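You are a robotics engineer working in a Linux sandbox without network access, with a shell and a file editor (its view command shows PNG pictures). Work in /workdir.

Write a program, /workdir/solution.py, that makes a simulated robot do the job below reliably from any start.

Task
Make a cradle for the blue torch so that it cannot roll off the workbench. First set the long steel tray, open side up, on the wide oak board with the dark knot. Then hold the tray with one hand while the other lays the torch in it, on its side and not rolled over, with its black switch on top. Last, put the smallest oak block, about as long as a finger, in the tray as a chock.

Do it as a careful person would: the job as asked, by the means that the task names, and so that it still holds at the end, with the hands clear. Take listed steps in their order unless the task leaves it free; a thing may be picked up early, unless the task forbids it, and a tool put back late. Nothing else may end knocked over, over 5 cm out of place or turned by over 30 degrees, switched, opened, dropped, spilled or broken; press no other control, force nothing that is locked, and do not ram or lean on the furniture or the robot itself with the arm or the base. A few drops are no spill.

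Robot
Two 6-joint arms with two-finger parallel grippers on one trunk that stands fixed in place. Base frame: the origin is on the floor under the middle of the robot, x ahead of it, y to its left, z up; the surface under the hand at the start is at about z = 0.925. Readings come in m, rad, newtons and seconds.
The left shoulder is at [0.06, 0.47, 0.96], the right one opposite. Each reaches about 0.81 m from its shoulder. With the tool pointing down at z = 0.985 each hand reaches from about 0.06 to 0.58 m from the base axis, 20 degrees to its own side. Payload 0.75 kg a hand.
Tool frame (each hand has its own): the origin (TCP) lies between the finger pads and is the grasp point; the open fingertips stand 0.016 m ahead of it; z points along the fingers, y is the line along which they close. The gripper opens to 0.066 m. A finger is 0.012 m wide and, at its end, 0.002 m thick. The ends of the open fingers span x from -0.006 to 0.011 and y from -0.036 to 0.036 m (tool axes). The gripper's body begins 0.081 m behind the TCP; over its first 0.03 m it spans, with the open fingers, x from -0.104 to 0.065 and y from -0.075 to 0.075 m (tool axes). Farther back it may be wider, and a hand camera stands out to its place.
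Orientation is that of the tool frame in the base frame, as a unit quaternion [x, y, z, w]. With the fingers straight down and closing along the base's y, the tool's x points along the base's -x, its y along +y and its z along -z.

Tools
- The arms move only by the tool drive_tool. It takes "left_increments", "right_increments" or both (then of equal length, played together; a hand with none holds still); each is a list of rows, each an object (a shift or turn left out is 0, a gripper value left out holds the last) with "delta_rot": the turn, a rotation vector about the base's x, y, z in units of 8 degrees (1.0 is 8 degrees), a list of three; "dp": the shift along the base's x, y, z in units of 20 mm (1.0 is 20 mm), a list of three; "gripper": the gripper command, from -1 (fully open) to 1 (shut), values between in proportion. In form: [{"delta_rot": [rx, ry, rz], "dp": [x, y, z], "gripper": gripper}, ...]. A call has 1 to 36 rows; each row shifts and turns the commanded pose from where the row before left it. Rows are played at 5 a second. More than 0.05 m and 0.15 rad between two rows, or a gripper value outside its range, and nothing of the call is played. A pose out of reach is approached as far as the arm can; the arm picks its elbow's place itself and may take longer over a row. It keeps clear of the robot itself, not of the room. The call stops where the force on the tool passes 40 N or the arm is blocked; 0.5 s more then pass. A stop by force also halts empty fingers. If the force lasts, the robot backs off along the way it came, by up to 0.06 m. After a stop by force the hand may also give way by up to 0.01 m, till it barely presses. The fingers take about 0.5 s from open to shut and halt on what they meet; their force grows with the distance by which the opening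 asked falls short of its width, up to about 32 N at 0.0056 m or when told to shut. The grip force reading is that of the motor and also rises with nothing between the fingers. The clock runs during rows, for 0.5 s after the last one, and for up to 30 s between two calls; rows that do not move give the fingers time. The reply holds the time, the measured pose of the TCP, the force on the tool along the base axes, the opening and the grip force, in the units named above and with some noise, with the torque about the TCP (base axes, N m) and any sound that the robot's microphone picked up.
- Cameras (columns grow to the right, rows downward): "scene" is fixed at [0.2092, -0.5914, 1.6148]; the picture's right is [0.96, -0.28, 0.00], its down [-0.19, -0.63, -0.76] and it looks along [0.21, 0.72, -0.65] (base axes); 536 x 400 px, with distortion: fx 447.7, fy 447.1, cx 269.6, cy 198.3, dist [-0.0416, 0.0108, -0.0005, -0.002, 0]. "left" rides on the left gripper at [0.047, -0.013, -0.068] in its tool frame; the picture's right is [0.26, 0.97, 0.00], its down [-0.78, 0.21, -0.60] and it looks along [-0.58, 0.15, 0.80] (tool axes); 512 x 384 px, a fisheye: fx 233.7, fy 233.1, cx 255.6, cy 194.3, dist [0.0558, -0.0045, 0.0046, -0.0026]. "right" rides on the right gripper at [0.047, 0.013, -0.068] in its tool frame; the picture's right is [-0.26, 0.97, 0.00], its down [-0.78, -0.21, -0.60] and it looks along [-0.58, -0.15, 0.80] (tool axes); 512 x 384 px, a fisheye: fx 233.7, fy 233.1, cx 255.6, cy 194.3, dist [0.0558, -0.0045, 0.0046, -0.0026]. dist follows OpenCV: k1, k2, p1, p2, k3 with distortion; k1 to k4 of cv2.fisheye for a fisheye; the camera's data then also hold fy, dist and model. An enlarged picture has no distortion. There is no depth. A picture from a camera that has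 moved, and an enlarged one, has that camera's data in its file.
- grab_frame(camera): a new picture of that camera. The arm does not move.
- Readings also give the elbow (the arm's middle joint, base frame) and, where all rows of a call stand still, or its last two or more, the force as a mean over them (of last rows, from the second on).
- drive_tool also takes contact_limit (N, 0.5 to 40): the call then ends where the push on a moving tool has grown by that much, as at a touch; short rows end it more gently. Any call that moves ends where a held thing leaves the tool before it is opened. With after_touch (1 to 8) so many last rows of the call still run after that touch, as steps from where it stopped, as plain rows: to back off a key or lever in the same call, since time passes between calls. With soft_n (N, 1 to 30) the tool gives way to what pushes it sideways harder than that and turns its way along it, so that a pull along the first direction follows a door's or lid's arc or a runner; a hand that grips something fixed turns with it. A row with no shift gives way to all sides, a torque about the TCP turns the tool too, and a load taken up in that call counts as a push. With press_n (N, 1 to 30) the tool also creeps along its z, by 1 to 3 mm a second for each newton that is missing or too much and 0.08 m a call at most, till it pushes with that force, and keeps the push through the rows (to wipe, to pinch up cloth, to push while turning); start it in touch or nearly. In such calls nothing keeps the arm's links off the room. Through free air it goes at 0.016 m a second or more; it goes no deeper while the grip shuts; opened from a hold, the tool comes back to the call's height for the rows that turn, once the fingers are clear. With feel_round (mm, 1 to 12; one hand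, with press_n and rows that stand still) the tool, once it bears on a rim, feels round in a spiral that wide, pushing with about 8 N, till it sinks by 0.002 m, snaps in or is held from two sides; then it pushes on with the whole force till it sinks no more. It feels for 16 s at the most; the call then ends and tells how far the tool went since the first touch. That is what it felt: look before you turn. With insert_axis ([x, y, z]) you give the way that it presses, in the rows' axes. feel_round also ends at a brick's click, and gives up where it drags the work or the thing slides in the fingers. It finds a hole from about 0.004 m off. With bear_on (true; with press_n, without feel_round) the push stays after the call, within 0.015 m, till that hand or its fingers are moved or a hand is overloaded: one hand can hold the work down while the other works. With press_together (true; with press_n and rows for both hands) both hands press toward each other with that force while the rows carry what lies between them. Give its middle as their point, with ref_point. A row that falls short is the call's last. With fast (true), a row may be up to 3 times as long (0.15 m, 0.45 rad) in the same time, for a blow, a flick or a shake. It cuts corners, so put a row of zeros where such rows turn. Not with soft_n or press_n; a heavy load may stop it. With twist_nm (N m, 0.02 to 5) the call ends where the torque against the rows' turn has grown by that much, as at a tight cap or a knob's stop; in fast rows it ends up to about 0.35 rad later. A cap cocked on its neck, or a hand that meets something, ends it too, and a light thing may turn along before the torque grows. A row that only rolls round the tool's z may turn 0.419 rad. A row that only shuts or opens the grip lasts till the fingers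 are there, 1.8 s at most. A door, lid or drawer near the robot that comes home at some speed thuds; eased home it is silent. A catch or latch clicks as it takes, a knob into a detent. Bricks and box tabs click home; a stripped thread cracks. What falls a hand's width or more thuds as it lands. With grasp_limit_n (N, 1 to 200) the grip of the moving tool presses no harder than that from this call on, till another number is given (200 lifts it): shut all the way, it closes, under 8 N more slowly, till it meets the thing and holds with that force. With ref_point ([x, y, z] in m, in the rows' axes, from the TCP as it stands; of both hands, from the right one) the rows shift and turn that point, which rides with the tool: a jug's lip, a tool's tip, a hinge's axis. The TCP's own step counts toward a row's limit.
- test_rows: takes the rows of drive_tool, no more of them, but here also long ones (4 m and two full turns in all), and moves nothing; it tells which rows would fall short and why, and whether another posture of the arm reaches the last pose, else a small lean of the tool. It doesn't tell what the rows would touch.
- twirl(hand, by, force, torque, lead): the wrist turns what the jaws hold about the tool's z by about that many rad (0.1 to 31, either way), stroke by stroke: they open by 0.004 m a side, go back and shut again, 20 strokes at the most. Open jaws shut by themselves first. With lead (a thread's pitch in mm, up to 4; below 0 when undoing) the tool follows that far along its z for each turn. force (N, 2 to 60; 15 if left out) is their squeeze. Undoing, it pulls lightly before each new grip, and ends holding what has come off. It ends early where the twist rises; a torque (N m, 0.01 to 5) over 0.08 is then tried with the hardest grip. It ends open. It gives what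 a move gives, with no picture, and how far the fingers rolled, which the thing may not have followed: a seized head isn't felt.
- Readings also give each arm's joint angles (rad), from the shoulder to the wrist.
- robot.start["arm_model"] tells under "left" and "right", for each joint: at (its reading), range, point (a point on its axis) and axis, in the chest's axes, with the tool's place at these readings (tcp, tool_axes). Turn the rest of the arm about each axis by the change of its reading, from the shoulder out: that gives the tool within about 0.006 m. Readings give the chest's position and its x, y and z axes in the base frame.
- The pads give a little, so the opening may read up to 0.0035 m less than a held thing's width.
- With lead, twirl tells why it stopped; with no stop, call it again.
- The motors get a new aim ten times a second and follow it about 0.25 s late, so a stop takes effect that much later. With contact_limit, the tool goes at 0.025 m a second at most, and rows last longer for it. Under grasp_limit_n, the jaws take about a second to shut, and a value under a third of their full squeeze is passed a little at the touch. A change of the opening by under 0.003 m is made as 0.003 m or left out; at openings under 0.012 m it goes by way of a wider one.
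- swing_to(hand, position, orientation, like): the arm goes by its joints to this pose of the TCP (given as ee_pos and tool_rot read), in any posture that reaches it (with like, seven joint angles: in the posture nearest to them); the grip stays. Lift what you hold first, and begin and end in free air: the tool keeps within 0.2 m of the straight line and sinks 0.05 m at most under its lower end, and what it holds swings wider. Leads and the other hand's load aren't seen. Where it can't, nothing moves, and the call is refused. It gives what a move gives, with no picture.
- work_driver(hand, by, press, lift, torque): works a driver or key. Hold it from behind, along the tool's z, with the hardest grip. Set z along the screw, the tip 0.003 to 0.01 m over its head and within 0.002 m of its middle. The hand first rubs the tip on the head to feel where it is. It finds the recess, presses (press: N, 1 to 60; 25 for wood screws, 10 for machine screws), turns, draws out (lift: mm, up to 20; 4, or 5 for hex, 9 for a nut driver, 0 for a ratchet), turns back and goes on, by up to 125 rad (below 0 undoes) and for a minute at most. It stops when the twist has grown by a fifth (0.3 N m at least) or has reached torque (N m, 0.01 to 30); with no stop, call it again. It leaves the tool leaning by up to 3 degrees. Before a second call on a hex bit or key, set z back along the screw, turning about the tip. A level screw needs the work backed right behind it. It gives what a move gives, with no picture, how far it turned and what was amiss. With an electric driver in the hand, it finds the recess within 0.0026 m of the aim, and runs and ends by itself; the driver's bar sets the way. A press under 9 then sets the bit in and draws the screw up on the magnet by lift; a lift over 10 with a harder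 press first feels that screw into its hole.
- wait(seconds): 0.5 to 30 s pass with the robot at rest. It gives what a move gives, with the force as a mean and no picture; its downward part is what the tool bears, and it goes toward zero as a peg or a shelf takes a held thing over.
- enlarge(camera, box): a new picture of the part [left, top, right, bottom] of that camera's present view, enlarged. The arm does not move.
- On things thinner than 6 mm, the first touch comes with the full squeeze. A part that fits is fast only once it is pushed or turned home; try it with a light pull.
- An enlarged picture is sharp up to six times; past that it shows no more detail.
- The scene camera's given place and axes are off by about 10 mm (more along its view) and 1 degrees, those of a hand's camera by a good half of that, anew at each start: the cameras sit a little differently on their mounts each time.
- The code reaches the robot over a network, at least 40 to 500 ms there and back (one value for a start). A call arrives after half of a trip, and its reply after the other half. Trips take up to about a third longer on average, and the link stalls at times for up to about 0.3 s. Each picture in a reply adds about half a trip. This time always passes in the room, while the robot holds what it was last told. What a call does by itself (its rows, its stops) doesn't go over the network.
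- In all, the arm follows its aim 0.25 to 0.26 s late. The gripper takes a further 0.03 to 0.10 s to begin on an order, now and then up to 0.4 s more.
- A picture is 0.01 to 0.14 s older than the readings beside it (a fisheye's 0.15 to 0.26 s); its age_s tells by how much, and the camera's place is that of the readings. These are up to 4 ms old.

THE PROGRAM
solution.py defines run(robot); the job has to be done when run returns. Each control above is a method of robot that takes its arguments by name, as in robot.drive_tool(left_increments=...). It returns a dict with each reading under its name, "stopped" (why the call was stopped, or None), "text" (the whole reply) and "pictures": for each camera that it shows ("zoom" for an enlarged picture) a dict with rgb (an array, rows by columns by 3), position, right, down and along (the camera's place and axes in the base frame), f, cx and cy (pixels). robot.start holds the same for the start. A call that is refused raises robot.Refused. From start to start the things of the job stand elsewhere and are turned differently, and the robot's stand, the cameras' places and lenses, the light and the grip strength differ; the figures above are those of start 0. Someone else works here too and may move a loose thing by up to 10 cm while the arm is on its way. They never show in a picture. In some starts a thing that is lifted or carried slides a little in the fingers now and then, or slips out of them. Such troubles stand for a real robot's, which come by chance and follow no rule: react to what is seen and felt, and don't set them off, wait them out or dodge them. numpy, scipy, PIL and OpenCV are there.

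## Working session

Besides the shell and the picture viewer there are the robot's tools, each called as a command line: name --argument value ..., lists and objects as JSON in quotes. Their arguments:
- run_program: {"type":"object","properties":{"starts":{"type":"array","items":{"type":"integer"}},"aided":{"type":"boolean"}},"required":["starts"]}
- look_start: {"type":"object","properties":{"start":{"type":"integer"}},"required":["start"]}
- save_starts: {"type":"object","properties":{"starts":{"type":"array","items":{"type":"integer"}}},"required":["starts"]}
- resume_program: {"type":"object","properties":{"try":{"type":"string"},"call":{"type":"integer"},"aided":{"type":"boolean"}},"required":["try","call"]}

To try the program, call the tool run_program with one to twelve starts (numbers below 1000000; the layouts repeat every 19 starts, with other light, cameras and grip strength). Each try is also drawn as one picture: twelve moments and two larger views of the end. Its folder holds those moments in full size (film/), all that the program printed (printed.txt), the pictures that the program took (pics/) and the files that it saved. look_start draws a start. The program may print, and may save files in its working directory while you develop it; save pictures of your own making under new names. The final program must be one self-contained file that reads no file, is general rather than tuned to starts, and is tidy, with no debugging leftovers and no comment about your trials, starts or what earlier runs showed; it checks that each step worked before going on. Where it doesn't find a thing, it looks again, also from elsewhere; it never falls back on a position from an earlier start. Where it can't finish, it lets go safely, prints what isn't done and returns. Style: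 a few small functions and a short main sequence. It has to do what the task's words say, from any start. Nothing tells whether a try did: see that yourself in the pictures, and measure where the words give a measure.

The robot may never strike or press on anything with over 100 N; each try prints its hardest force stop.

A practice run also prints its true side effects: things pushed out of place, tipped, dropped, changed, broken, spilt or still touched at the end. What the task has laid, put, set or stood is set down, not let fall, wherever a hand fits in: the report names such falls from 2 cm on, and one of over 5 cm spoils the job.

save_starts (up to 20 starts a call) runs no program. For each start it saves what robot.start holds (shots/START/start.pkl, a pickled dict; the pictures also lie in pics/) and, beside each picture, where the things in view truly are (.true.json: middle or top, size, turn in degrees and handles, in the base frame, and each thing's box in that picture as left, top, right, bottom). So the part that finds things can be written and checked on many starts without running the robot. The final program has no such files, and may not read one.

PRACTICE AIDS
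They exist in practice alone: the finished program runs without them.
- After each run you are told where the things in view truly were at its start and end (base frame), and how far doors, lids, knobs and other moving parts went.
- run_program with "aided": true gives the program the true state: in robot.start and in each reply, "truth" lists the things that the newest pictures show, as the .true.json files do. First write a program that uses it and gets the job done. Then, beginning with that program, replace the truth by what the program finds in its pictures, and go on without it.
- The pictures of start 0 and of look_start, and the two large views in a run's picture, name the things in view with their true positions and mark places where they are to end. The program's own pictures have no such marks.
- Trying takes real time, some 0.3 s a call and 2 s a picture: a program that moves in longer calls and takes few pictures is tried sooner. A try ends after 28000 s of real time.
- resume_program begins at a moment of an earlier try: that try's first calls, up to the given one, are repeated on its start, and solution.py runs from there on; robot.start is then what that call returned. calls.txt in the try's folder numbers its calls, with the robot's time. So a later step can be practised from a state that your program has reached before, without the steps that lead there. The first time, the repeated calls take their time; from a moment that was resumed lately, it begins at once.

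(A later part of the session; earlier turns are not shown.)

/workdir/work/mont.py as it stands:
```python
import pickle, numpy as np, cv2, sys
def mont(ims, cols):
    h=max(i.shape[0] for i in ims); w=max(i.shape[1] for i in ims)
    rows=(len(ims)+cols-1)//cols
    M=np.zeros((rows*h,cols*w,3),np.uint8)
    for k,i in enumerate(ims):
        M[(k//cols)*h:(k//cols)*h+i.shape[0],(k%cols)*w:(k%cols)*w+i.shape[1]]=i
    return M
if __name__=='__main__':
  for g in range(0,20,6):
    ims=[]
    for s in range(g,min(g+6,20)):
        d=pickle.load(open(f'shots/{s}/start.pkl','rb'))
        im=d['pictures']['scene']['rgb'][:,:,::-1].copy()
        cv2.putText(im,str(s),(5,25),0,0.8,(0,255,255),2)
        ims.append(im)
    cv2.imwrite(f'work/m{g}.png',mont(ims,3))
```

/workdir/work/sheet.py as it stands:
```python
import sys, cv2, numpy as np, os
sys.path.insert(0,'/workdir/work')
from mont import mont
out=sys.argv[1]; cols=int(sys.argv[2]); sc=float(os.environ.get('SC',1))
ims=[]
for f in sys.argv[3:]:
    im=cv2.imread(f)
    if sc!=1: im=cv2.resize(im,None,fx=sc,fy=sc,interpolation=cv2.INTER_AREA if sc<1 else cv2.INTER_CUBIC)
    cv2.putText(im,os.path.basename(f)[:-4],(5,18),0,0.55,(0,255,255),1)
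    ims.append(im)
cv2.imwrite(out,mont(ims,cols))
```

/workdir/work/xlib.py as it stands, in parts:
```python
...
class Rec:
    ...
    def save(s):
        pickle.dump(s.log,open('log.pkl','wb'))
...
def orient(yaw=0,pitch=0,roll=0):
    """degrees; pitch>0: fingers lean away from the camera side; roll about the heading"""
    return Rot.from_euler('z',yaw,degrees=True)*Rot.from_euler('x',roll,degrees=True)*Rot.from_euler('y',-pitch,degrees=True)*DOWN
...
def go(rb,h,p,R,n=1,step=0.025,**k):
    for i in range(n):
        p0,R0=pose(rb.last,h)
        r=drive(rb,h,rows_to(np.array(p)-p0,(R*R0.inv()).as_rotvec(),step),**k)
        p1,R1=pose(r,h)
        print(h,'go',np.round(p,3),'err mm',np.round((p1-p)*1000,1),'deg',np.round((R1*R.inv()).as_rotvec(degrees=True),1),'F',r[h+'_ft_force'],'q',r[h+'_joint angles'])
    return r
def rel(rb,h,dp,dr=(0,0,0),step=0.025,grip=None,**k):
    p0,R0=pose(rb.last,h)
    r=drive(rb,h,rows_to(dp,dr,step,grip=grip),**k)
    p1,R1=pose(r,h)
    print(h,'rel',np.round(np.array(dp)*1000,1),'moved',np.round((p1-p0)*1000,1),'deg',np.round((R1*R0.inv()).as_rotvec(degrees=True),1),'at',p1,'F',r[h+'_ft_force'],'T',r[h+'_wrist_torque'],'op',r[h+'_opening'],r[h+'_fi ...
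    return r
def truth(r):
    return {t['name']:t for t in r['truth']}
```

View /workdir/work/s.png

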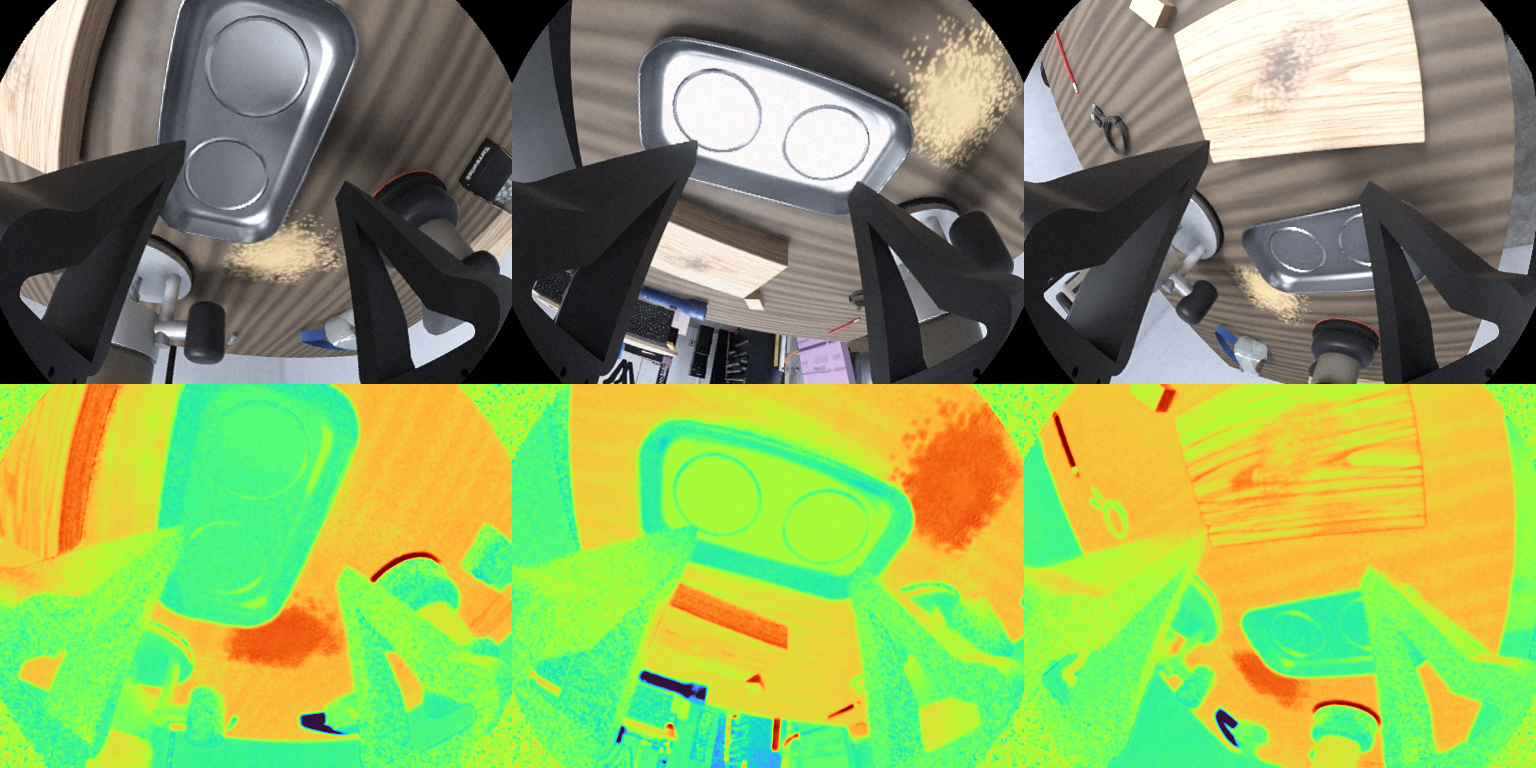

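```bash
cd /workdir; cat > work/a1.py <<'E'
import pickle,numpy as np,cv2,sys
sys.path.insert(0,'work')
from mont import mont
from scipy.spatial.transform import Rotation as Rot
np.set_printoptions(precision=4,suppress=True,linewidth=200)
ims=[]
for s in range(0,20,2):
    d=pickle.load(open(f'shots/{s}/start.pkl','rb'))
    for h in ('left','right'):
        c=d['pictures'][h]; R=Rot.from_quat(d[h+'_tool_rot']).as_matrix(); p=np.array(d[h+'_ee_pos'])
        if s<10: print(s,h,R.T@(c['position']-p),R.T@c['along'],R.T@c['right'],c['f'],c['cx'],c['cy'],c['dist'])
    ims.append(cv2.resize(d['pictures']['right']['rgb'][80:260,130:400,::-1],None,fx=1.15,fy=1.15))
cv2.imwrite('work/s.png',mont(ims,5))
E
python3 work/a1.py
cat > solution.py <<'E'
import sys; sys.path.insert(0,'/workdir/work')
from xlib import *
def run(robot):
    rb=Rec(robot); T=truth(robot.start)
    tor=np.array(T['torch']['handles'][0]); bo=np.array(T['thick oak sample']['centre']); tr=np.array(T['magnetic parts tray']['centre'])
    def snap(h):
        rb.wait(seconds=0.5); rb.grab_frame(camera=h)
    def grip(h,g,**k):
        r=rb.drive_tool(**{h+'_increments':[{'gripper':g}]*2},**k); print(h,'grip',g,r[h+'_opening'],r[h+'_finger_force'],r[h+'_ee_pos'],r[h+'_ft_force'],r['stopped']); return r
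    def scene(p,w=70):
        c=rb.start['pictures']['scene']; d=np.array(p)-c['position']; z=d@c['along']
        u,v=c['cx']+c['f']*(d@c['right'])/z, c['cy']+c['f']*(d@c['down'])/z
        rb.enlarge(camera='scene',box=[int(u-w),int(v-w*0.75),int(u+w),int(v+w*0.75)])
    go(rb,'right',[0.40,-0.15,1.05],orient(0,0),2)
    go(rb,'left',[0.40,0.12,1.05],orient(-20,0),2)
    for g in (-1,-0.5,0,0.5,1):
        for h in ('right','left'):
            grip(h,g); snap(h)
    scene([0.40,-0.15,1.1]); scene([0.40,0.12,1.1])
    grip('left',-1); grip('right',-1)
    go(rb,'left',[tr[0],tr[1]+0.06,1.03],orient(0,0),2); snap('left')
    go(rb,'left',[tr[0],tr[1]+0.06,0.985],orient(0,0),2); snap('left')
    go(rb,'left',[tr[0],tr[1]+0.06,0.955],orient(0,0),2,step=0.008); snap('left'); scene(tr)
    grip('left',1); snap('left'); scene(tr); print(truth(rb.last).get('magnetic parts tray'))
    rel(rb,'left',[0,0,0.07],step=0.008); snap('left'); scene(tr); print(truth(rb.last).get('magnetic parts tray'))
    rb.wait(seconds=5); snap('left'); print(truth(rb.last).get('magnetic parts tray'))
    rel(rb,'left',[0,0,-0.03],step=0.008)
    rel(rb,'left',[0,0,-0.05],step=0.004,contact_limit=6); snap('left'); print(truth(rb.last).get('magnetic parts tray'))
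    grip('left',-0.5); snap('left'); print(truth(rb.last).get('magnetic parts tray'))
    rel(rb,'left',[0,0,0.1])
    yaw=T['torch']['yaw']
    go(rb,'right',tor+[0,0,0.10],orient(yaw,0),2); snap('right')
    go(rb,'right',tor+[0,0,0.05],orient(yaw,0),2); snap('right')
    rel(rb,'right',[0,0,-0.02],step=0.004)
    rel(rb,'right',[0,0,-0.05],step=0.004,contact_limit=6); snap('right'); scene(tor,50)
    rel(rb,'right',[0,0,0.008],step=0.004)
    grip('right',1); snap('right'); scene(tor,50); print(truth(rb.last).get('torch'))
    rel(rb,'right',[0,0,0.07],step=0.008); snap('right'); print(truth(rb.last).get('torch'))
    rel(rb,'right',[0,0,-0.03],step=0.008)
    rel(rb,'right',[0,0,-0.06],step=0.004,contact_limit=6); snap('right'); print(truth(rb.last).get('torch'))
    grip('right',-0.5); snap('right'); print(truth(rb.last).get('torch'))
    rel(rb,'right',[0,0,0.1]); snap('right'); print(truth(rb.last).get('torch'))
    rb.save()
E
```

```text
0 left [ 0.0473 -0.0124 -0.0678] [-0.5767  0.1525  0.8026] [0.2568 0.9664 0.0011] 233.7 255.6 194.3 [ 0.0558 -0.0045  0.0046 -0.0026]
0 right [ 0.0474  0.0132 -0.0677] [-0.5781 -0.1522  0.8017] [-0.2563  0.9665 -0.0014] 233.7 255.6 194.3 [ 0.0558 -0.0045  0.0046 -0.0026]
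2 left [ 0.0475 -0.0127 -0.068 ] [-0.5768  0.1533  0.8025] [ 0.2568  0.9665 -0.    ] 233.7 255.6 194.3 [ 0.0558 -0.0045  0.0046 -0.0026]
2 right [ 0.0477  0.0132 -0.0677] [-0.5779 -0.1545  0.8014] [-0.2572  0.9664  0.0008] 233.7 255.6 194.3 [ 0.0558 -0.0045  0.0046 -0.0026]
4 left [ 0.0474 -0.0131 -0.0677] [-0.5756  0.1524  0.8034] [0.2559 0.9667 0.    ] 233.7 255.6 194.3 [ 0.0558 -0.0045  0.0046 -0.0026]
4 right [ 0.0475  0.0122 -0.0676] [-0.5778 -0.1543  0.8016] [-0.256   0.9668  0.0015] 233.7 255.6 194.3 [ 0.0558 -0.0045  0.0046 -0.0026]
6 left [ 0.0445 -0.0116 -0.0631] [-0.5769  0.1514  0.8027] [0.2551 0.9669 0.001 ] 233.7 255.6 194.3 [ 0.0558 -0.0045  0.0046 -0.0026]
6 right [ 0.0483  0.0128 -0.0678] [-0.576  -0.1534  0.8029] [-0.2577  0.9663 -0.0001] 233.7 255.6 194.3 [ 0.0558 -0.0045  0.0046 -0.0026]
8 left [ 0.0476 -0.0125 -0.0676] [-0.5765  0.1529  0.8027] [ 0.2547  0.967  -0.0012] 233.7 255.6 194.3 [ 0.0558 -0.0045  0.0046 -0.0026]
8 right [ 0.0474  0.0131 -0.0678] [-0.5776 -0.1535  0.8018] [-0.2574  0.9663 -0.0003] 233.7 255.6 194.3 [ 0.0558 -0.0045  0.0046 -0.0026]
```

View /workdir/work/s.png

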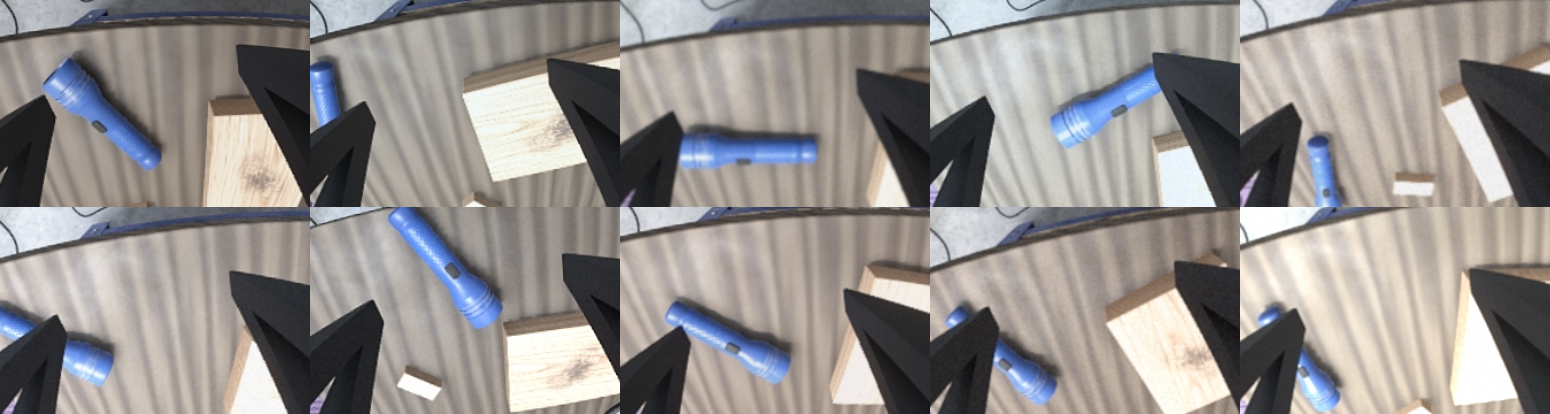

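run_program --starts '[18]' --aided true

```text
start 18: the program ran to its end; ended at 99 s after 101 calls; force stops 0; side effects: none; picture: runs/004_start18/film.png
truly, at the start (base frame, m): magnetic parts tray middle [0.521, 0.248, 0.937], turned -90.0 degrees; thick oak sample middle [0.478, 0.049, 0.944], turned -102.0 degrees; torch middle [0.421, -0.226, 0.947], turned 3.0 degrees; magnet tray top [0.521, 0.248, 0.929], turned -90.0 degrees; oak scrap middle [0.594, -0.112, 0.935], turned 114.0 degrees; box of wood screws middle [0.465, 0.576, 0.951], turned -90.0 degrees; long oak offcut middle [0.592, 0.733, 0.944], turned -104.0 degrees; orbital sander middle [0.586, 0.491, 0.995], turned 50.0 degrees
truly, at the end (base frame, m): magnetic parts tray middle [0.521, 0.249, 0.937], turned -90.0 degrees; thick oak sample middle [0.478, 0.049, 0.944], turned -102.0 degrees; torch middle [0.417, -0.223, 0.947], turned 1.0 degrees; magnet tray top [0.521, 0.249, 0.929], turned -90.0 degrees; oak scrap middle [0.594, -0.112, 0.935], turned 114.0 degrees; orbital sander middle [0.586, 0.491, 0.995], turned 50.0 degrees; wood router middle [0.744, 0.164, 1.039], turned -70.0 degrees; box of wood screws middle [0.465, 0.576, 0.951], turned -90.0 degrees; safety goggles middle [0.875, 0.553, 0.962], turned -120.0 degrees; wide router bit middle [0.946, 0.271, 0.934], turned -90.0 degrees; long oak offcut middle [0.592, 0.733, 0.944], turned -104.0 degrees
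 q [0.621, 0.19, 0.0, 1.532, 0.0, 1.405, 0.567]
right rel [  0.   0. -20.] moved [  0.5   0.  -17.4] deg [ 0.   0.  -0.1] at [ 0.3976 -0.2289  0.9801] F [3.4, 2.3, 6.8] T [-0.26, 0.34, 0.04] op 0.0656 0.0
STOP stopped in row 12 (right hand): the force on the tool changed by as much as was asked; the commanded pose now lies on the row's line, as far along as the tool got
right rel [  0.   0. -50.] moved [ -2.   -1.1 -37.4] deg [-0.   0.2  0.1] at [ 0.3956 -0.23    0.9427] F [-7.0, -3.1, -3.3] T [0.15, -0.38, 0.02] op 0.0656 0.1
right rel [0. 0. 8.] moved [-0.2 -0.4  3.6] deg [-0.4  0.3  0. ] at [ 0.3947 -0.2318  0.9476] F [-9.5, -6.2, -6.5] T [0.28, -0.3, -0.03] op 0.0656 0.0
right grip 1 0.0289 26.6 [0.3949, -0.2318, 0.9479] [-6.5, -4.3, -0.4] None
{'name': 'torch', 'centre': [0.422, -0.223, 0.947], 'size': [0.167, 0.044, 0.044], 'yaw': 0.0, 'tilt': 0, 'foot_top_z': [0.925, 0.97], 'handles': [[0.399, -0.224, 0.943]]}
right rel [ 0.  0. 70.] moved [ 2.5  1.7 56.4] deg [-1.   1.4  0.1] at [ 0.3975 -0.2301  1.0045] F [-1.1, -1.8, -12.1] T [0.32, -0.19, 0.0] op 0.0289 27.1
{'name': 'torch', 'centre': [0.424, -0.222, 1.004], 'size': [0.167, 0.044, 0.044], 'yaw': 0.0, 'tilt': 2, 'foot_top_z': [0.979, 1.028], 'handles': [[0.401, -0.222, 1.0]]}
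right rel [  0.   0. -30.] moved [  0.    0.  -19.5] deg [ 0.6 -0.9 -0.1] at [ 0.3976 -0.2297  0.9855] F [11.6, 7.7, 4.1] T [-0.22, 0.41, 0.01] op 0.0282 26.3
STOP stopped in row 10 (right hand): the force on the tool changed by as much as was asked; the commanded pose now lies on the row's line, as far along as the tool got
right rel [  0.   0. -60.] moved [ -2.5  -1.6 -23.8] deg [ 0.4 -0.6  0. ] at [ 0.3951 -0.2313  0.9617] F [-11.0, -8.0, -8.4] T [0.22, -0.24, -0.02] op 0.0275 26.9
{'name': 'torch', 'centre': [0.423, -0.223, 0.959], 'size': [0.167, 0.044, 0.044], 'yaw': 0.0, 'tilt': 10, 'foot_top_z': [0.922, 0.995], 'handles': [[0.399, -0.224, 0.958]]}
right grip -0.5 0.0496 0.1 [0.3953, -0.2312, 0.962] [-0.3, -1.6, 0.8] None
{'name': 'torch', 'centre': [0.417, -0.223, 0.947], 'size': [0.167, 0.044, 0.044], 'yaw': 1.0, 'tilt': 0, 'foot_top_z': [0.925, 0.969], 'handles': [[0.394, -0.224, 0.943]]}
right rel [  0.   0. 100.] moved [ 3.8  2.8 89.7] deg [-0.6  0.8  0. ] at [ 0.3992 -0.2283  1.0518] F [-2.9, -1.7, -8.8] T [0.08, -0.31, -0.03] op 0.0496 0.1
{'name': 'torch', 'centre': [0.417, -0.223, 0.947], 'size': [0.167, 0.044, 0.044], 'yaw': 1.0, 'tilt': 0, 'foot_top_z': [0.925, 0.969], 'handles': [[0.394, -0.224, 0.943]]}
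```

```bash
cd /workdir; cut -c1-230 runs/004_start18/printed.txt | sed -e "s/'size'[^]]*\], //; s/q \[.*//" | sed -n 5,42p; SC=0.62 python3 work/sheet.py work/s.png 5 $(ls runs/004_start18/pics/*.png | grep -v 000_ | tail -26 )
```

```text
right grip -1 0.066 0.1 [0.4007, -0.1509, 1.0484] [-1.6, -0.4, 3.2] None
left grip -1 0.066 0.1 [0.4002, 0.1189, 1.05] [-9.0, 9.4, -4.2] None
right grip -0.5 0.05 0.0 [0.4007, -0.1507, 1.0475] [-2.3, -1.3, 0.5] None
left grip -0.5 0.05 0.0 [0.4008, 0.1181, 1.0498] [0.7, -1.1, 4.2] None
right grip 0 0.033 0.0 [0.4008, -0.1507, 1.047] [-9.4, -6.8, -3.4] None
left grip 0 0.033 0.0 [0.4007, 0.118, 1.0478] [6.5, -6.7, 7.2] None
right grip 0.5 0.016 0.0 [0.4009, -0.1507, 1.0467] [-2.5, -0.3, 2.0] None
left grip 0.5 0.016 0.0 [0.4005, 0.1181, 1.0471] [-8.9, 8.9, -6.3] None
right grip 1 0.0 21.6 [0.4015, -0.1505, 1.0458] [6.7, 6.5, 6.3] None
left grip 1 0.0 20.6 [0.4006, 0.118, 1.0474] [-8.2, 8.0, -5.7] None
left grip -1 0.066 0.1 [0.4007, 0.1179, 1.0476] [-8.4, 8.6, -5.4] None
right grip -1 0.0656 0.1 [0.4014, -0.1507, 1.0446] [-1.6, -1.3, 0.2] None
left go [0.521 0.308 1.03 ] err mm [-0.9 -2.3  2.4] deg [-0.1  0.   0.1] F [-21.1, 6.4, -8.4] 
left go [0.521 0.308 1.03 ] err mm [0.5 0.7 2.3] deg [-0.2  0.   0.2] F [1.3, -1.2, 3.8] 
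left go [0.521 0.308 0.985] err mm [ -0.1   0.9 -11. ] deg [0.2 0.9 0. ] F [14.8, -4.4, 3.8] 
left go [0.521 0.308 0.985] err mm [-1.2  1.  -9.2] deg [ 0.6  1.  -0.2] F [0.2, 1.0, -7.3] 
left go [0.521 0.308 0.955] err mm [ 0.6 -0.9  1.3] deg [-0.1  0.1 -0.2] F [20.2, -8.2, 1.6] 
left go [0.521 0.308 0.955] err mm [-0.2 -0.8  0.1] deg [-0.2 -0.1  0. ] F [21.7, -8.6, 1.9] 
left grip 1 0.0061 26.9 [0.5202, 0.3028, 0.9558] [23.0, -9.7, 1.3] None
{'name': 'magnetic parts tray', 'centre': [0.521, 0.248, 0.937], 'yaw': -90.0, 'tilt': 0, 'foot_top_z': [0.925, 0.949]}
STOP stopped in row 5 (left hand): the held thing left the tool; the commanded pose is now the measured one
left rel [ 0.  0. 70.] moved [-0.2  4.9 29.7] deg [0.6 0.6 0.2] at [0.52   0.3077 0.9855] F [-13.0, 3.3, -5.0] T [-0.23, -0.36, 0.01] op 0.0 20.6
{'name': 'magnetic parts tray', 'centre': [0.521, 0.249, 0.937], 'yaw': -90.0, 'tilt': 0, 'foot_top_z': [0.925, 0.949]}
{'name': 'magnetic parts tray', 'centre': [0.521, 0.249, 0.937], 'yaw': -90.0, 'tilt': 0, 'foot_top_z': [0.925, 0.949]}
left rel [  0.   0. -30.] moved [  0.6  -0.2 -21.2] deg [-0.1 -0.7  0. ] at [0.5212 0.3075 0.9651] F [12.0, -4.6, 15.3] T [0.21, 0.47, 0.05] op 0.0 20.5
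STOP stopped in row 4 (left hand): the force on the tool changed by as much as was asked; the commanded pose now lies on the row's line, as far along as the tool got
left rel [  0.   0. -50.] moved [-1.   0.2  2.4] deg [-0.2 -0.5  0. ] at [0.5202 0.3077 0.9675] F [-15.2, 5.5, -5.7] T [-0.03, -0.34, 0.01] op 0.0 20.3
{'name': 'magnetic parts tray', 'centre': [0.521, 0.249, 0.937], 'yaw': -90.0, 'tilt': 0, 'foot_top_z': [0.925, 0.949]}
left grip -0.5 0.049 0.0 [0.5198, 0.308, 0.9699] [-17.5, 5.5, -3.5] None
{'name': 'magnetic parts tray', 'centre': [0.521, 0.249, 0.937], 'yaw': -90.0, 'tilt': 0, 'foot_top_z': [0.925, 0.949]}
left rel [  0.   0. 100.] moved [ 1.1 -0.2 99.6] deg [ 0.  -0.1 -0.1] at [0.5211 0.3077 1.0695] F [-20.7, 6.4, -10.1] T [-0.03, -0.28, 0.03] op 0.049 0.1
right go [ 0.398 -0.228  1.043] err mm [ 1.2  1.8 -6.8] deg [-0.5  0.9 -0.3] F [15.4, 12.3, 6.9] 
right go [ 0.398 -0.228  1.043] err mm [-0.1 -0.2 -0.4] deg [0.  0.  0.2] F [12.5, 9.5, 3.5] 
right go [ 0.398 -0.228  0.993] err mm [-0.8 -0.5  7.9] deg [ 0.6 -0.9  0.2] F [7.1, 6.6, 5.3] 
right go [ 0.398 -0.228  0.993] err mm [-0.9 -0.8  4.8] deg [ 0.5 -0.7 -0. ] F [-3.6, -1.0, 2.8] 
right rel [  0.   0. -20.] moved [  0.5   0.  -17.4] deg [ 0.   0.  -0.1] at [ 0.3976 -0.2289  0.9801] F [3.4, 2.3, 6.8] T [-0.26, 0.34, 0.04] op 0.0656 0.0
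STOP stopped in row 12 (right hand): the force on the tool changed by as much as was asked; the commanded pose now lies on the row's line, as far along as the tool got
right rel [  0.   0. -50.] moved [ -2.   -1.1 -37.4] deg [-0.   0.2  0.1] at [ 0.3956 -0.23    0.9427] F [-7.0, -3.1, -3.3] T [0.15, -0.38, 0.02] op 0.0656 0.1
```

View /workdir/work/s.png

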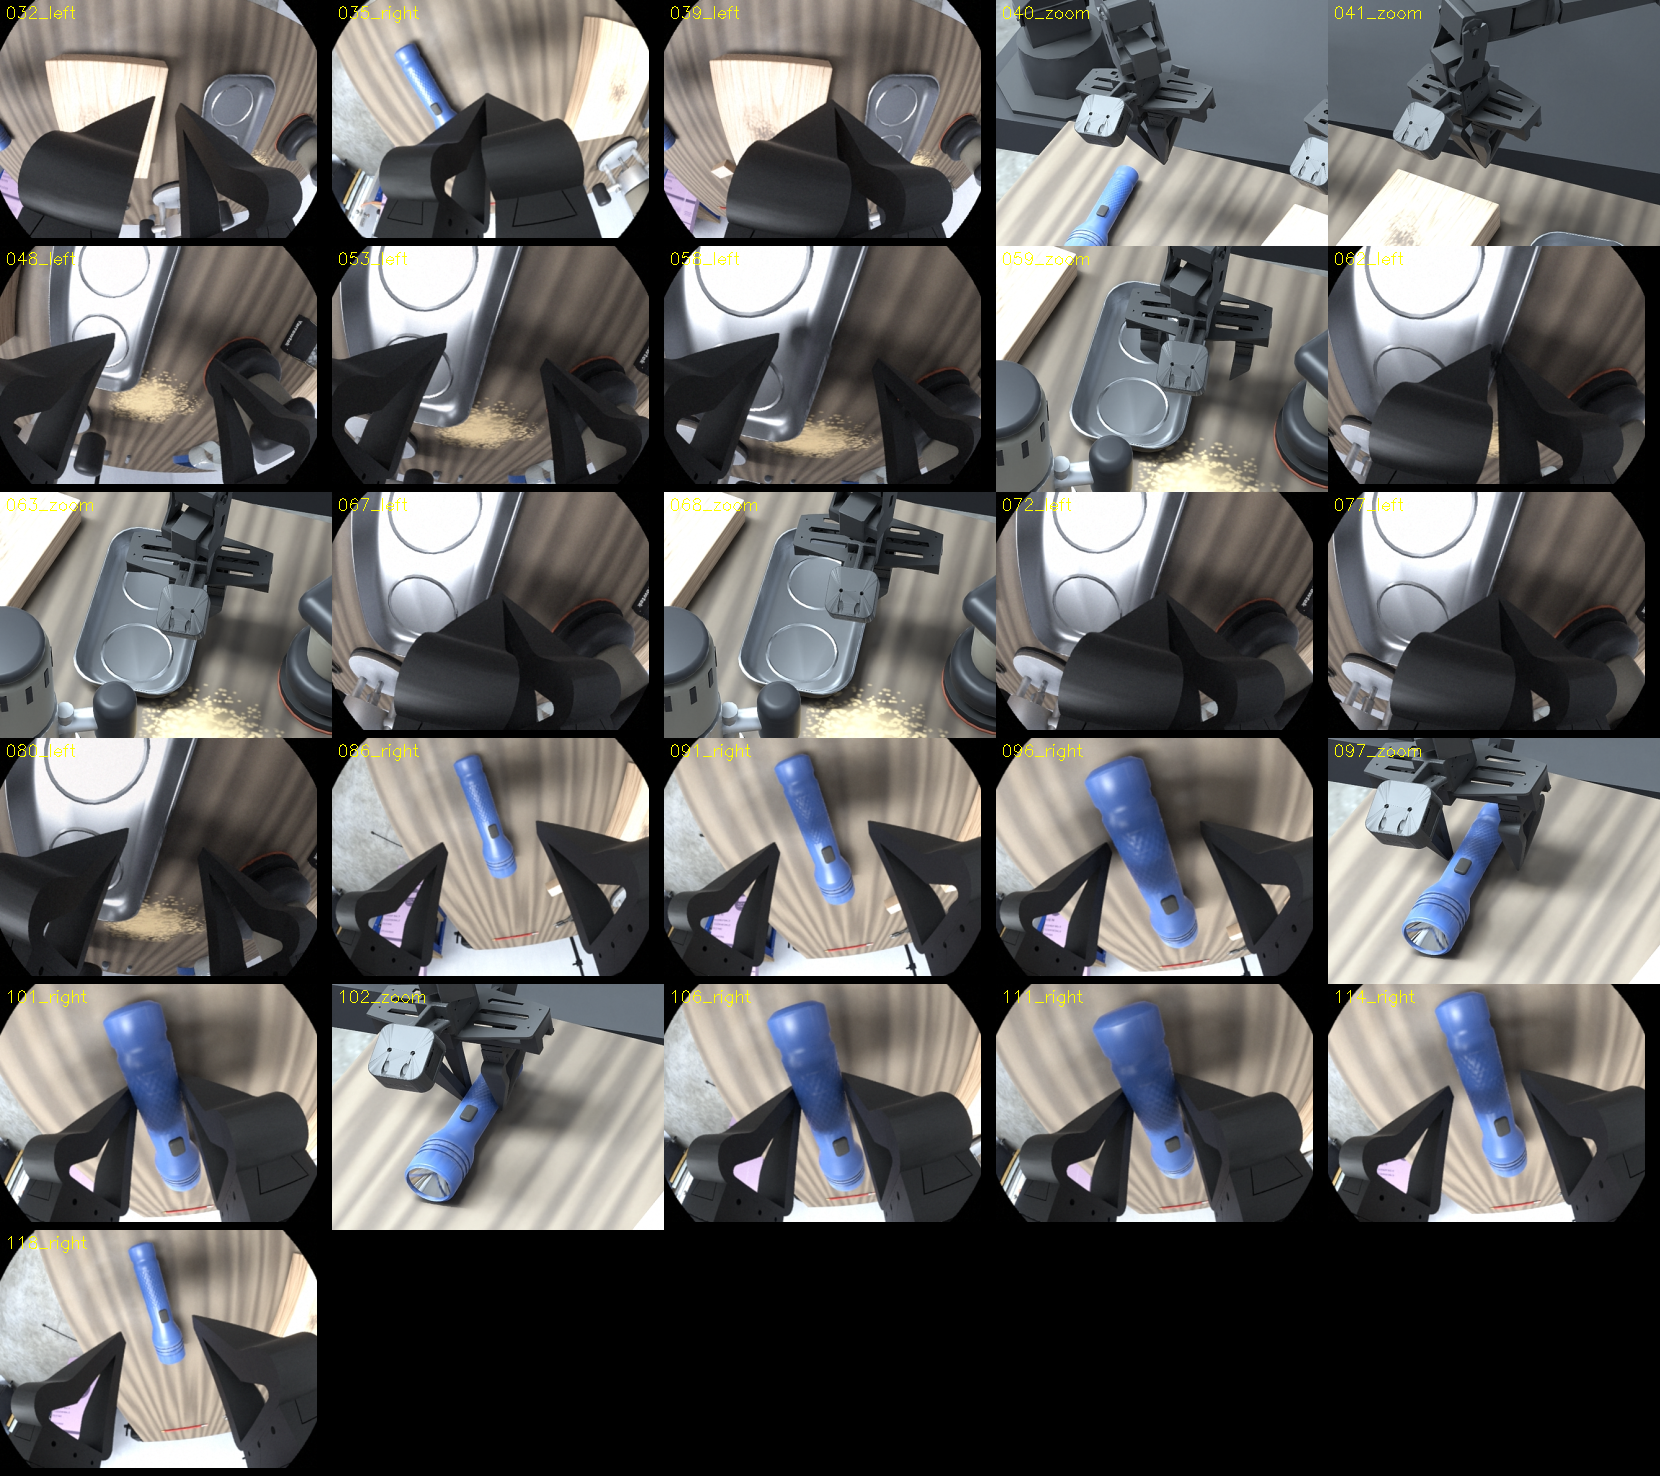

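```bash
cd /workdir
cat > work/vlib.py <<'E'
import numpy as np, cv2, pickle
from scipy.spatial.transform import Rotation as Rot
np.set_printoptions(precision=4,suppress=True,linewidth=200)
def project(c,P):
    Q=(np.asarray(P)-c['position'])@np.array([c['right'],c['down'],c['along']]).T
    x,y,z=Q[...,0],Q[...,1],Q[...,2]
    if c.get('model')=='fisheye':
        r=np.hypot(x,y)+1e-12; t=np.arctan2(r,z); k=c['dist']; t2=t*t
        s=t*(1+t2*(k[0]+t2*(k[1]+t2*(k[2]+t2*k[3]))))/r
        x,y=x*s,y*s
    else:
        x,y=x/z,y/z
        if 'dist' in c:
            k1,k2,p1,p2,k3=c['dist']; r2=x*x+y*y; s=1+r2*(k1+r2*(k2+r2*k3))
            x,y=x*s+2*p1*x*y+p2*(r2+2*x*x),y*s+p1*(r2+2*y*y)+2*p2*x*y
    return np.stack([c['cx']+c['f']*x,c['cy']+c.get('fy',c['f'])*y],-1)
def ortho(c,centre,yaw,z,L,W,res):
    a,b=np.meshgrid(np.arange(-L/2,L/2,res),np.arange(W/2,-W/2,-res))
    P=np.stack([centre[0]+a*np.cos(yaw)-b*np.sin(yaw),centre[1]+a*np.sin(yaw)+b*np.cos(yaw),a*0+z],-1)
    uv=project(c,P).astype(np.float32)
    return cv2.remap(c['rgb'],uv[...,0],uv[...,1],cv2.INTER_CUBIC)
def pics(run):
    log=pickle.load(open(f'/workdir/runs/{run}/log.pkl','rb')); last=None; out=[]
    for i,(n,k,r) in enumerate(log):
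        if 'left_ee_pos' in r: last=r
        for cam,c in r.get('pictures',{}).items():
            out.append((i,cam,c,last,r.get('truth')))
    return out
E
cat > work/a2.py <<'E'
import sys; sys.path.insert(0,'work')
from vlib import *
import json
from mont import mont
def load(f):
    c=json.load(open(f+'.json')); c={k:(np.array(v) if isinstance(v,list) else v) for k,v in c.items()}; c['rgb']=cv2.imread(f+'.png'); return c
def grid(im,res):
    h,w=im.shape[:2]
    for k in range(-15,16):
        x=int(round(w/2+k*0.01/res)); y=int(round(h/2+k*0.01/res))
        ov=im.copy(); cv2.line(ov,(x,0),(x,h),(0,255,255),1); cv2.line(ov,(0,y),(w,y),(0,255,255),1); im=cv2.addWeighted(im,0.8,ov,0.2,0)
    return im
res=0.0003
a=ortho(load('runs/002_start14/pics/004_zoom'),[0.407,-0.169],np.radians(46),0.944,0.24,0.11,res)
b=ortho(load('runs/004_start18/pics/086_right'),[0.421,-0.226],np.radians(3),0.944,0.24,0.11,res)
c=ortho(load('runs/002_start14/pics/003_zoom'),[0.521,0.248],0,0.949,0.26,0.17,res)
d=ortho(load('runs/002_start14/pics/003_zoom'),[0.521,0.248],0,0.929,0.26,0.17,res)
cv2.imwrite('work/s.png',np.vstack([mont([np.pad(grid(i,res),((0,0),(0,67),(0,0))) for i in (a,b)],2),mont([grid(i,res) for i in (c,d)],2)]))
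E
python3 work/a2.py
```

```text
(no output)
```

View /workdir/work/s.png

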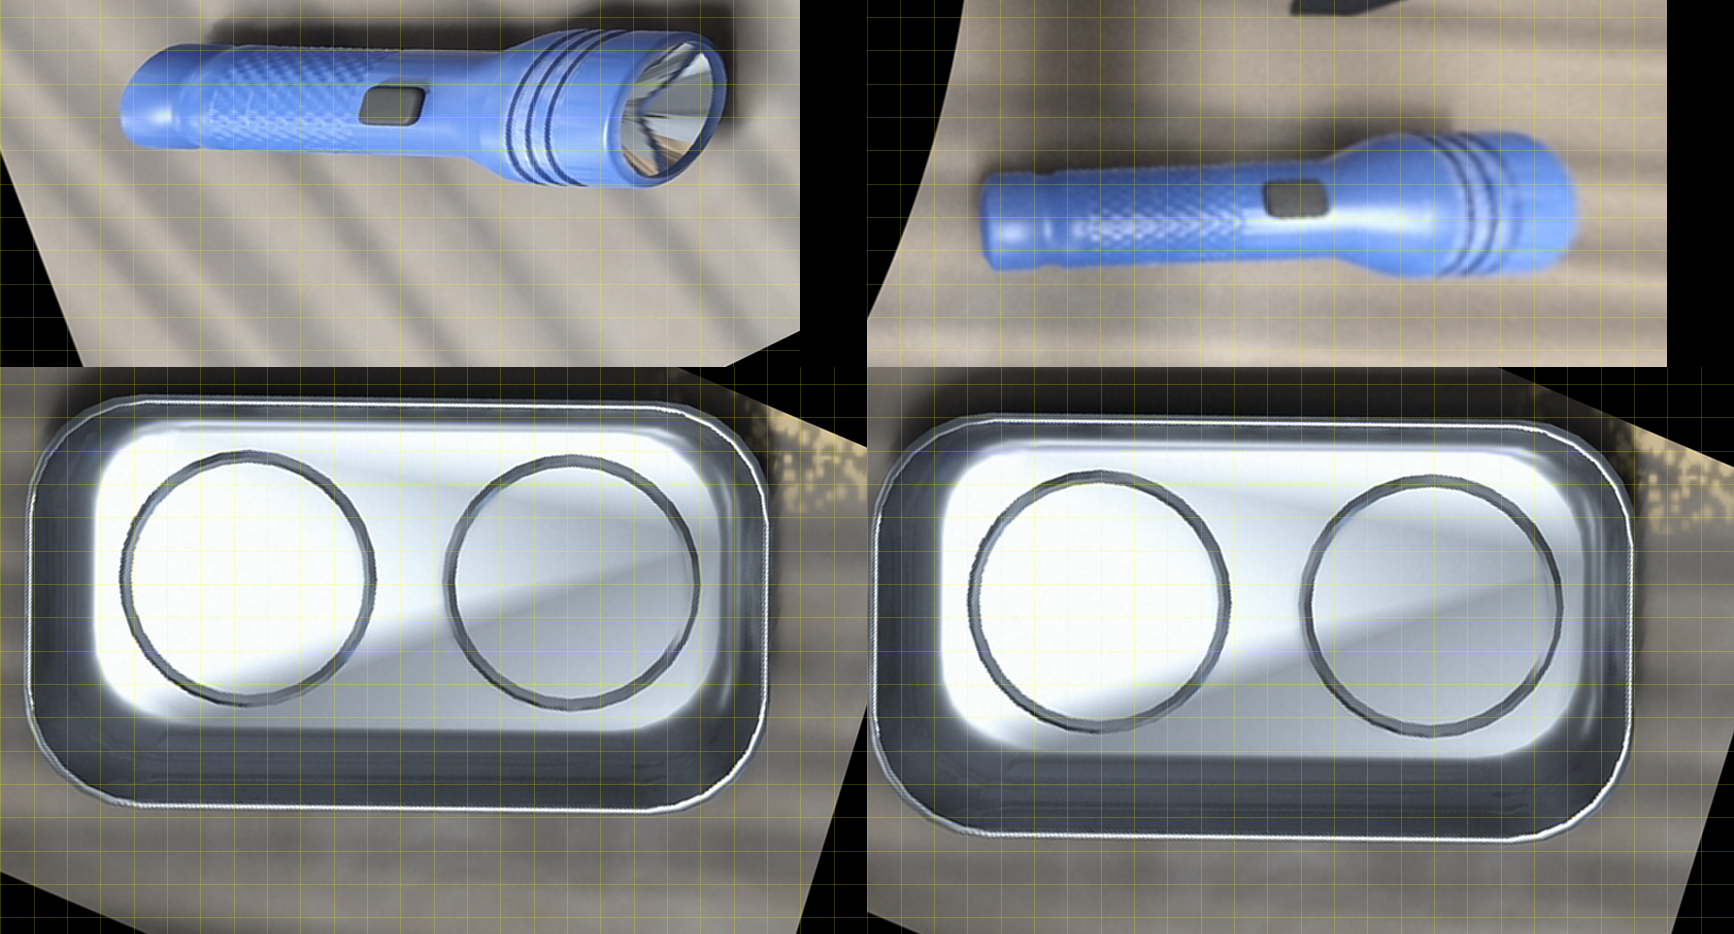

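```bash
cd /workdir
cat >> work/vlib.py <<'E'
from scipy.spatial import ConvexHull
def frame(p=(0,0,0),R=np.eye(3)):
    T=np.eye(4); T[:3,:3]=R; T[:3,3]=p; return T
def apply(T,P): return np.asarray(P)@T[:3,:3].T+T[:3,3]
def inv(T): return frame(-T[:3,:3].T@T[:3,3],T[:3,:3].T)
def rv(v): return Rot.from_rotvec(v).as_matrix()
class Solid:
    def __init__(s,pts):
        h=ConvexHull(pts); s.v=np.asarray(pts,float); s.eq=h.equations
        f=np.repeat(np.arange(len(h.simplices)),3); g=h.neighbors.ravel()
        e=h.simplices[:,[[1,2],[0,2],[0,1]]].reshape(-1,2)
        k=(f<g); s.f,s.g,s.e=f[k],g[k],e[k]; s.mid=s.v[h.vertices].mean(0)
    def outline(s,eye,step):
        front=s.eq[:,:3]@eye+s.eq[:,3]>0
        e=s.e[front[s.f]!=front[s.g]]; A,B=s.v[e[:,0]],s.v[e[:,1]]
        L=np.linalg.norm(B-A,axis=1); cum=np.r_[0,np.cumsum(L)]
        u=np.arange(step/2,cum[-1],step); i=np.searchsorted(cum,u)-1
        t=(B-A)[i]/L[i,None]; P=A[i]+t*(u-cum[i])[:,None]
        n=np.cross(t,P-eye); n/=np.linalg.norm(n,axis=1)[:,None]
        n*=np.sign(np.sum(n*(P-s.mid),1))[:,None]
        return P,t,n
    def hides(s,eye,P,margin=0.0,reach=1.0):
        a=s.eq[:,:3]@eye+s.eq[:,3]-margin; b=(P-eye)@s.eq[:,:3].T
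        with np.errstate(divide='ignore',invalid='ignore'): t=-a/b
        lo=np.where(b<0,t,0).max(1); hi=np.where(b>0,t,reach).min(1)
        return np.maximum(lo,0)<np.minimum(hi,reach)
def sample(img,uv):
    uv=uv.astype(np.float32); return cv2.remap(img,uv[...,0],uv[...,1],cv2.INTER_LINEAR,borderMode=cv2.BORDER_REPLICATE)
def find_edges(cue,uv,nrm,L):
    k=np.arange(-L-1,L+1.01,0.5); tan=nrm[:,::-1]*[1,-1]
    line=uv[:,None]+k[None,:,None]*nrm[:,None]
    prof=sum(sample(cue,line+j*tan[:,None]) for j in (-1.5,0,1.5))/3
    d=prof[:,:-4]-prof[:,4:]; k=k[2:-2]
    i=np.clip(np.argmax(d*np.exp(-0.3*(k/L)**2),1),1,len(k)-2); r=np.arange(len(d))
    a,b,c=d[r,i-1],d[r,i],d[r,i+1]
    sub=np.clip(0.5*(a-c)/np.minimum(a-2*b+c,-1e-9),-1,1)
    return k[i]+0.5*sub,b
def image_normals(c,P,t,n):
    uv=project(c,P); tt=project(c,P+1e-4*t)-uv; nn=project(c,P+1e-4*n)-uv
    m=tt[:,::-1]*[1,-1]; m/=np.linalg.norm(m,axis=1)[:,None]+1e-12
    return uv,m*np.sign(np.sum(m*nn,1))[:,None]
def mount_cam(c,hand,d):
    """camera in the tool frame with error d (3 shift, 3 turn)"""
    s=1 if hand=='right' else -1
    al=np.array([-0.577,-0.153*s,0.8023]); ri=np.array([-0.2563*s,0.9666,0]); al/=np.linalg.norm(al); ri-=al*(ri@al); ri/=np.linalg.norm(ri)
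    R=rv(d[3:]); o=dict(c); o.update(position=np.array([0.0475,0.0127*s,-0.0678])+d[:3],along=R@al,right=R@ri,down=R@np.cross(al,ri)); return o
E
cat > work/a3.py <<'E'
import sys; sys.path.insert(0,'work')
from vlib import *
from mont import mont
P=[p for p in pics('004_start18') if p[1]!='scene' and p[1]!='zoom' and p[0]>0][:10]
ims=[]
for i,cam,c,last,_ in (P[0],P[1],P[4],P[5]):
    m=mount_cam(c,cam,np.zeros(6)); im=cv2.resize((255*(c['rgb'][:,:,::-1]/255.)**0.55).astype(np.uint8),None,fx=1.6,fy=1.6,interpolation=cv2.INTER_CUBIC)
    o=last[cam+'_opening']/2
    for s in (1,-1):
        for z in (0.016,0,-0.02,-0.04):
            q=project(m,[[-0.006,s*o,z],[0.006,s*o,z]])*1.6
            cv2.line(im,tuple(q[0].astype(int)),tuple(q[1].astype(int)),(0,255,0),1)
    ims.append(im[150:])
cv2.imwrite('work/s.png',mont(ims,2))
E
python3 work/a3.py
```

```text
(no output)
```

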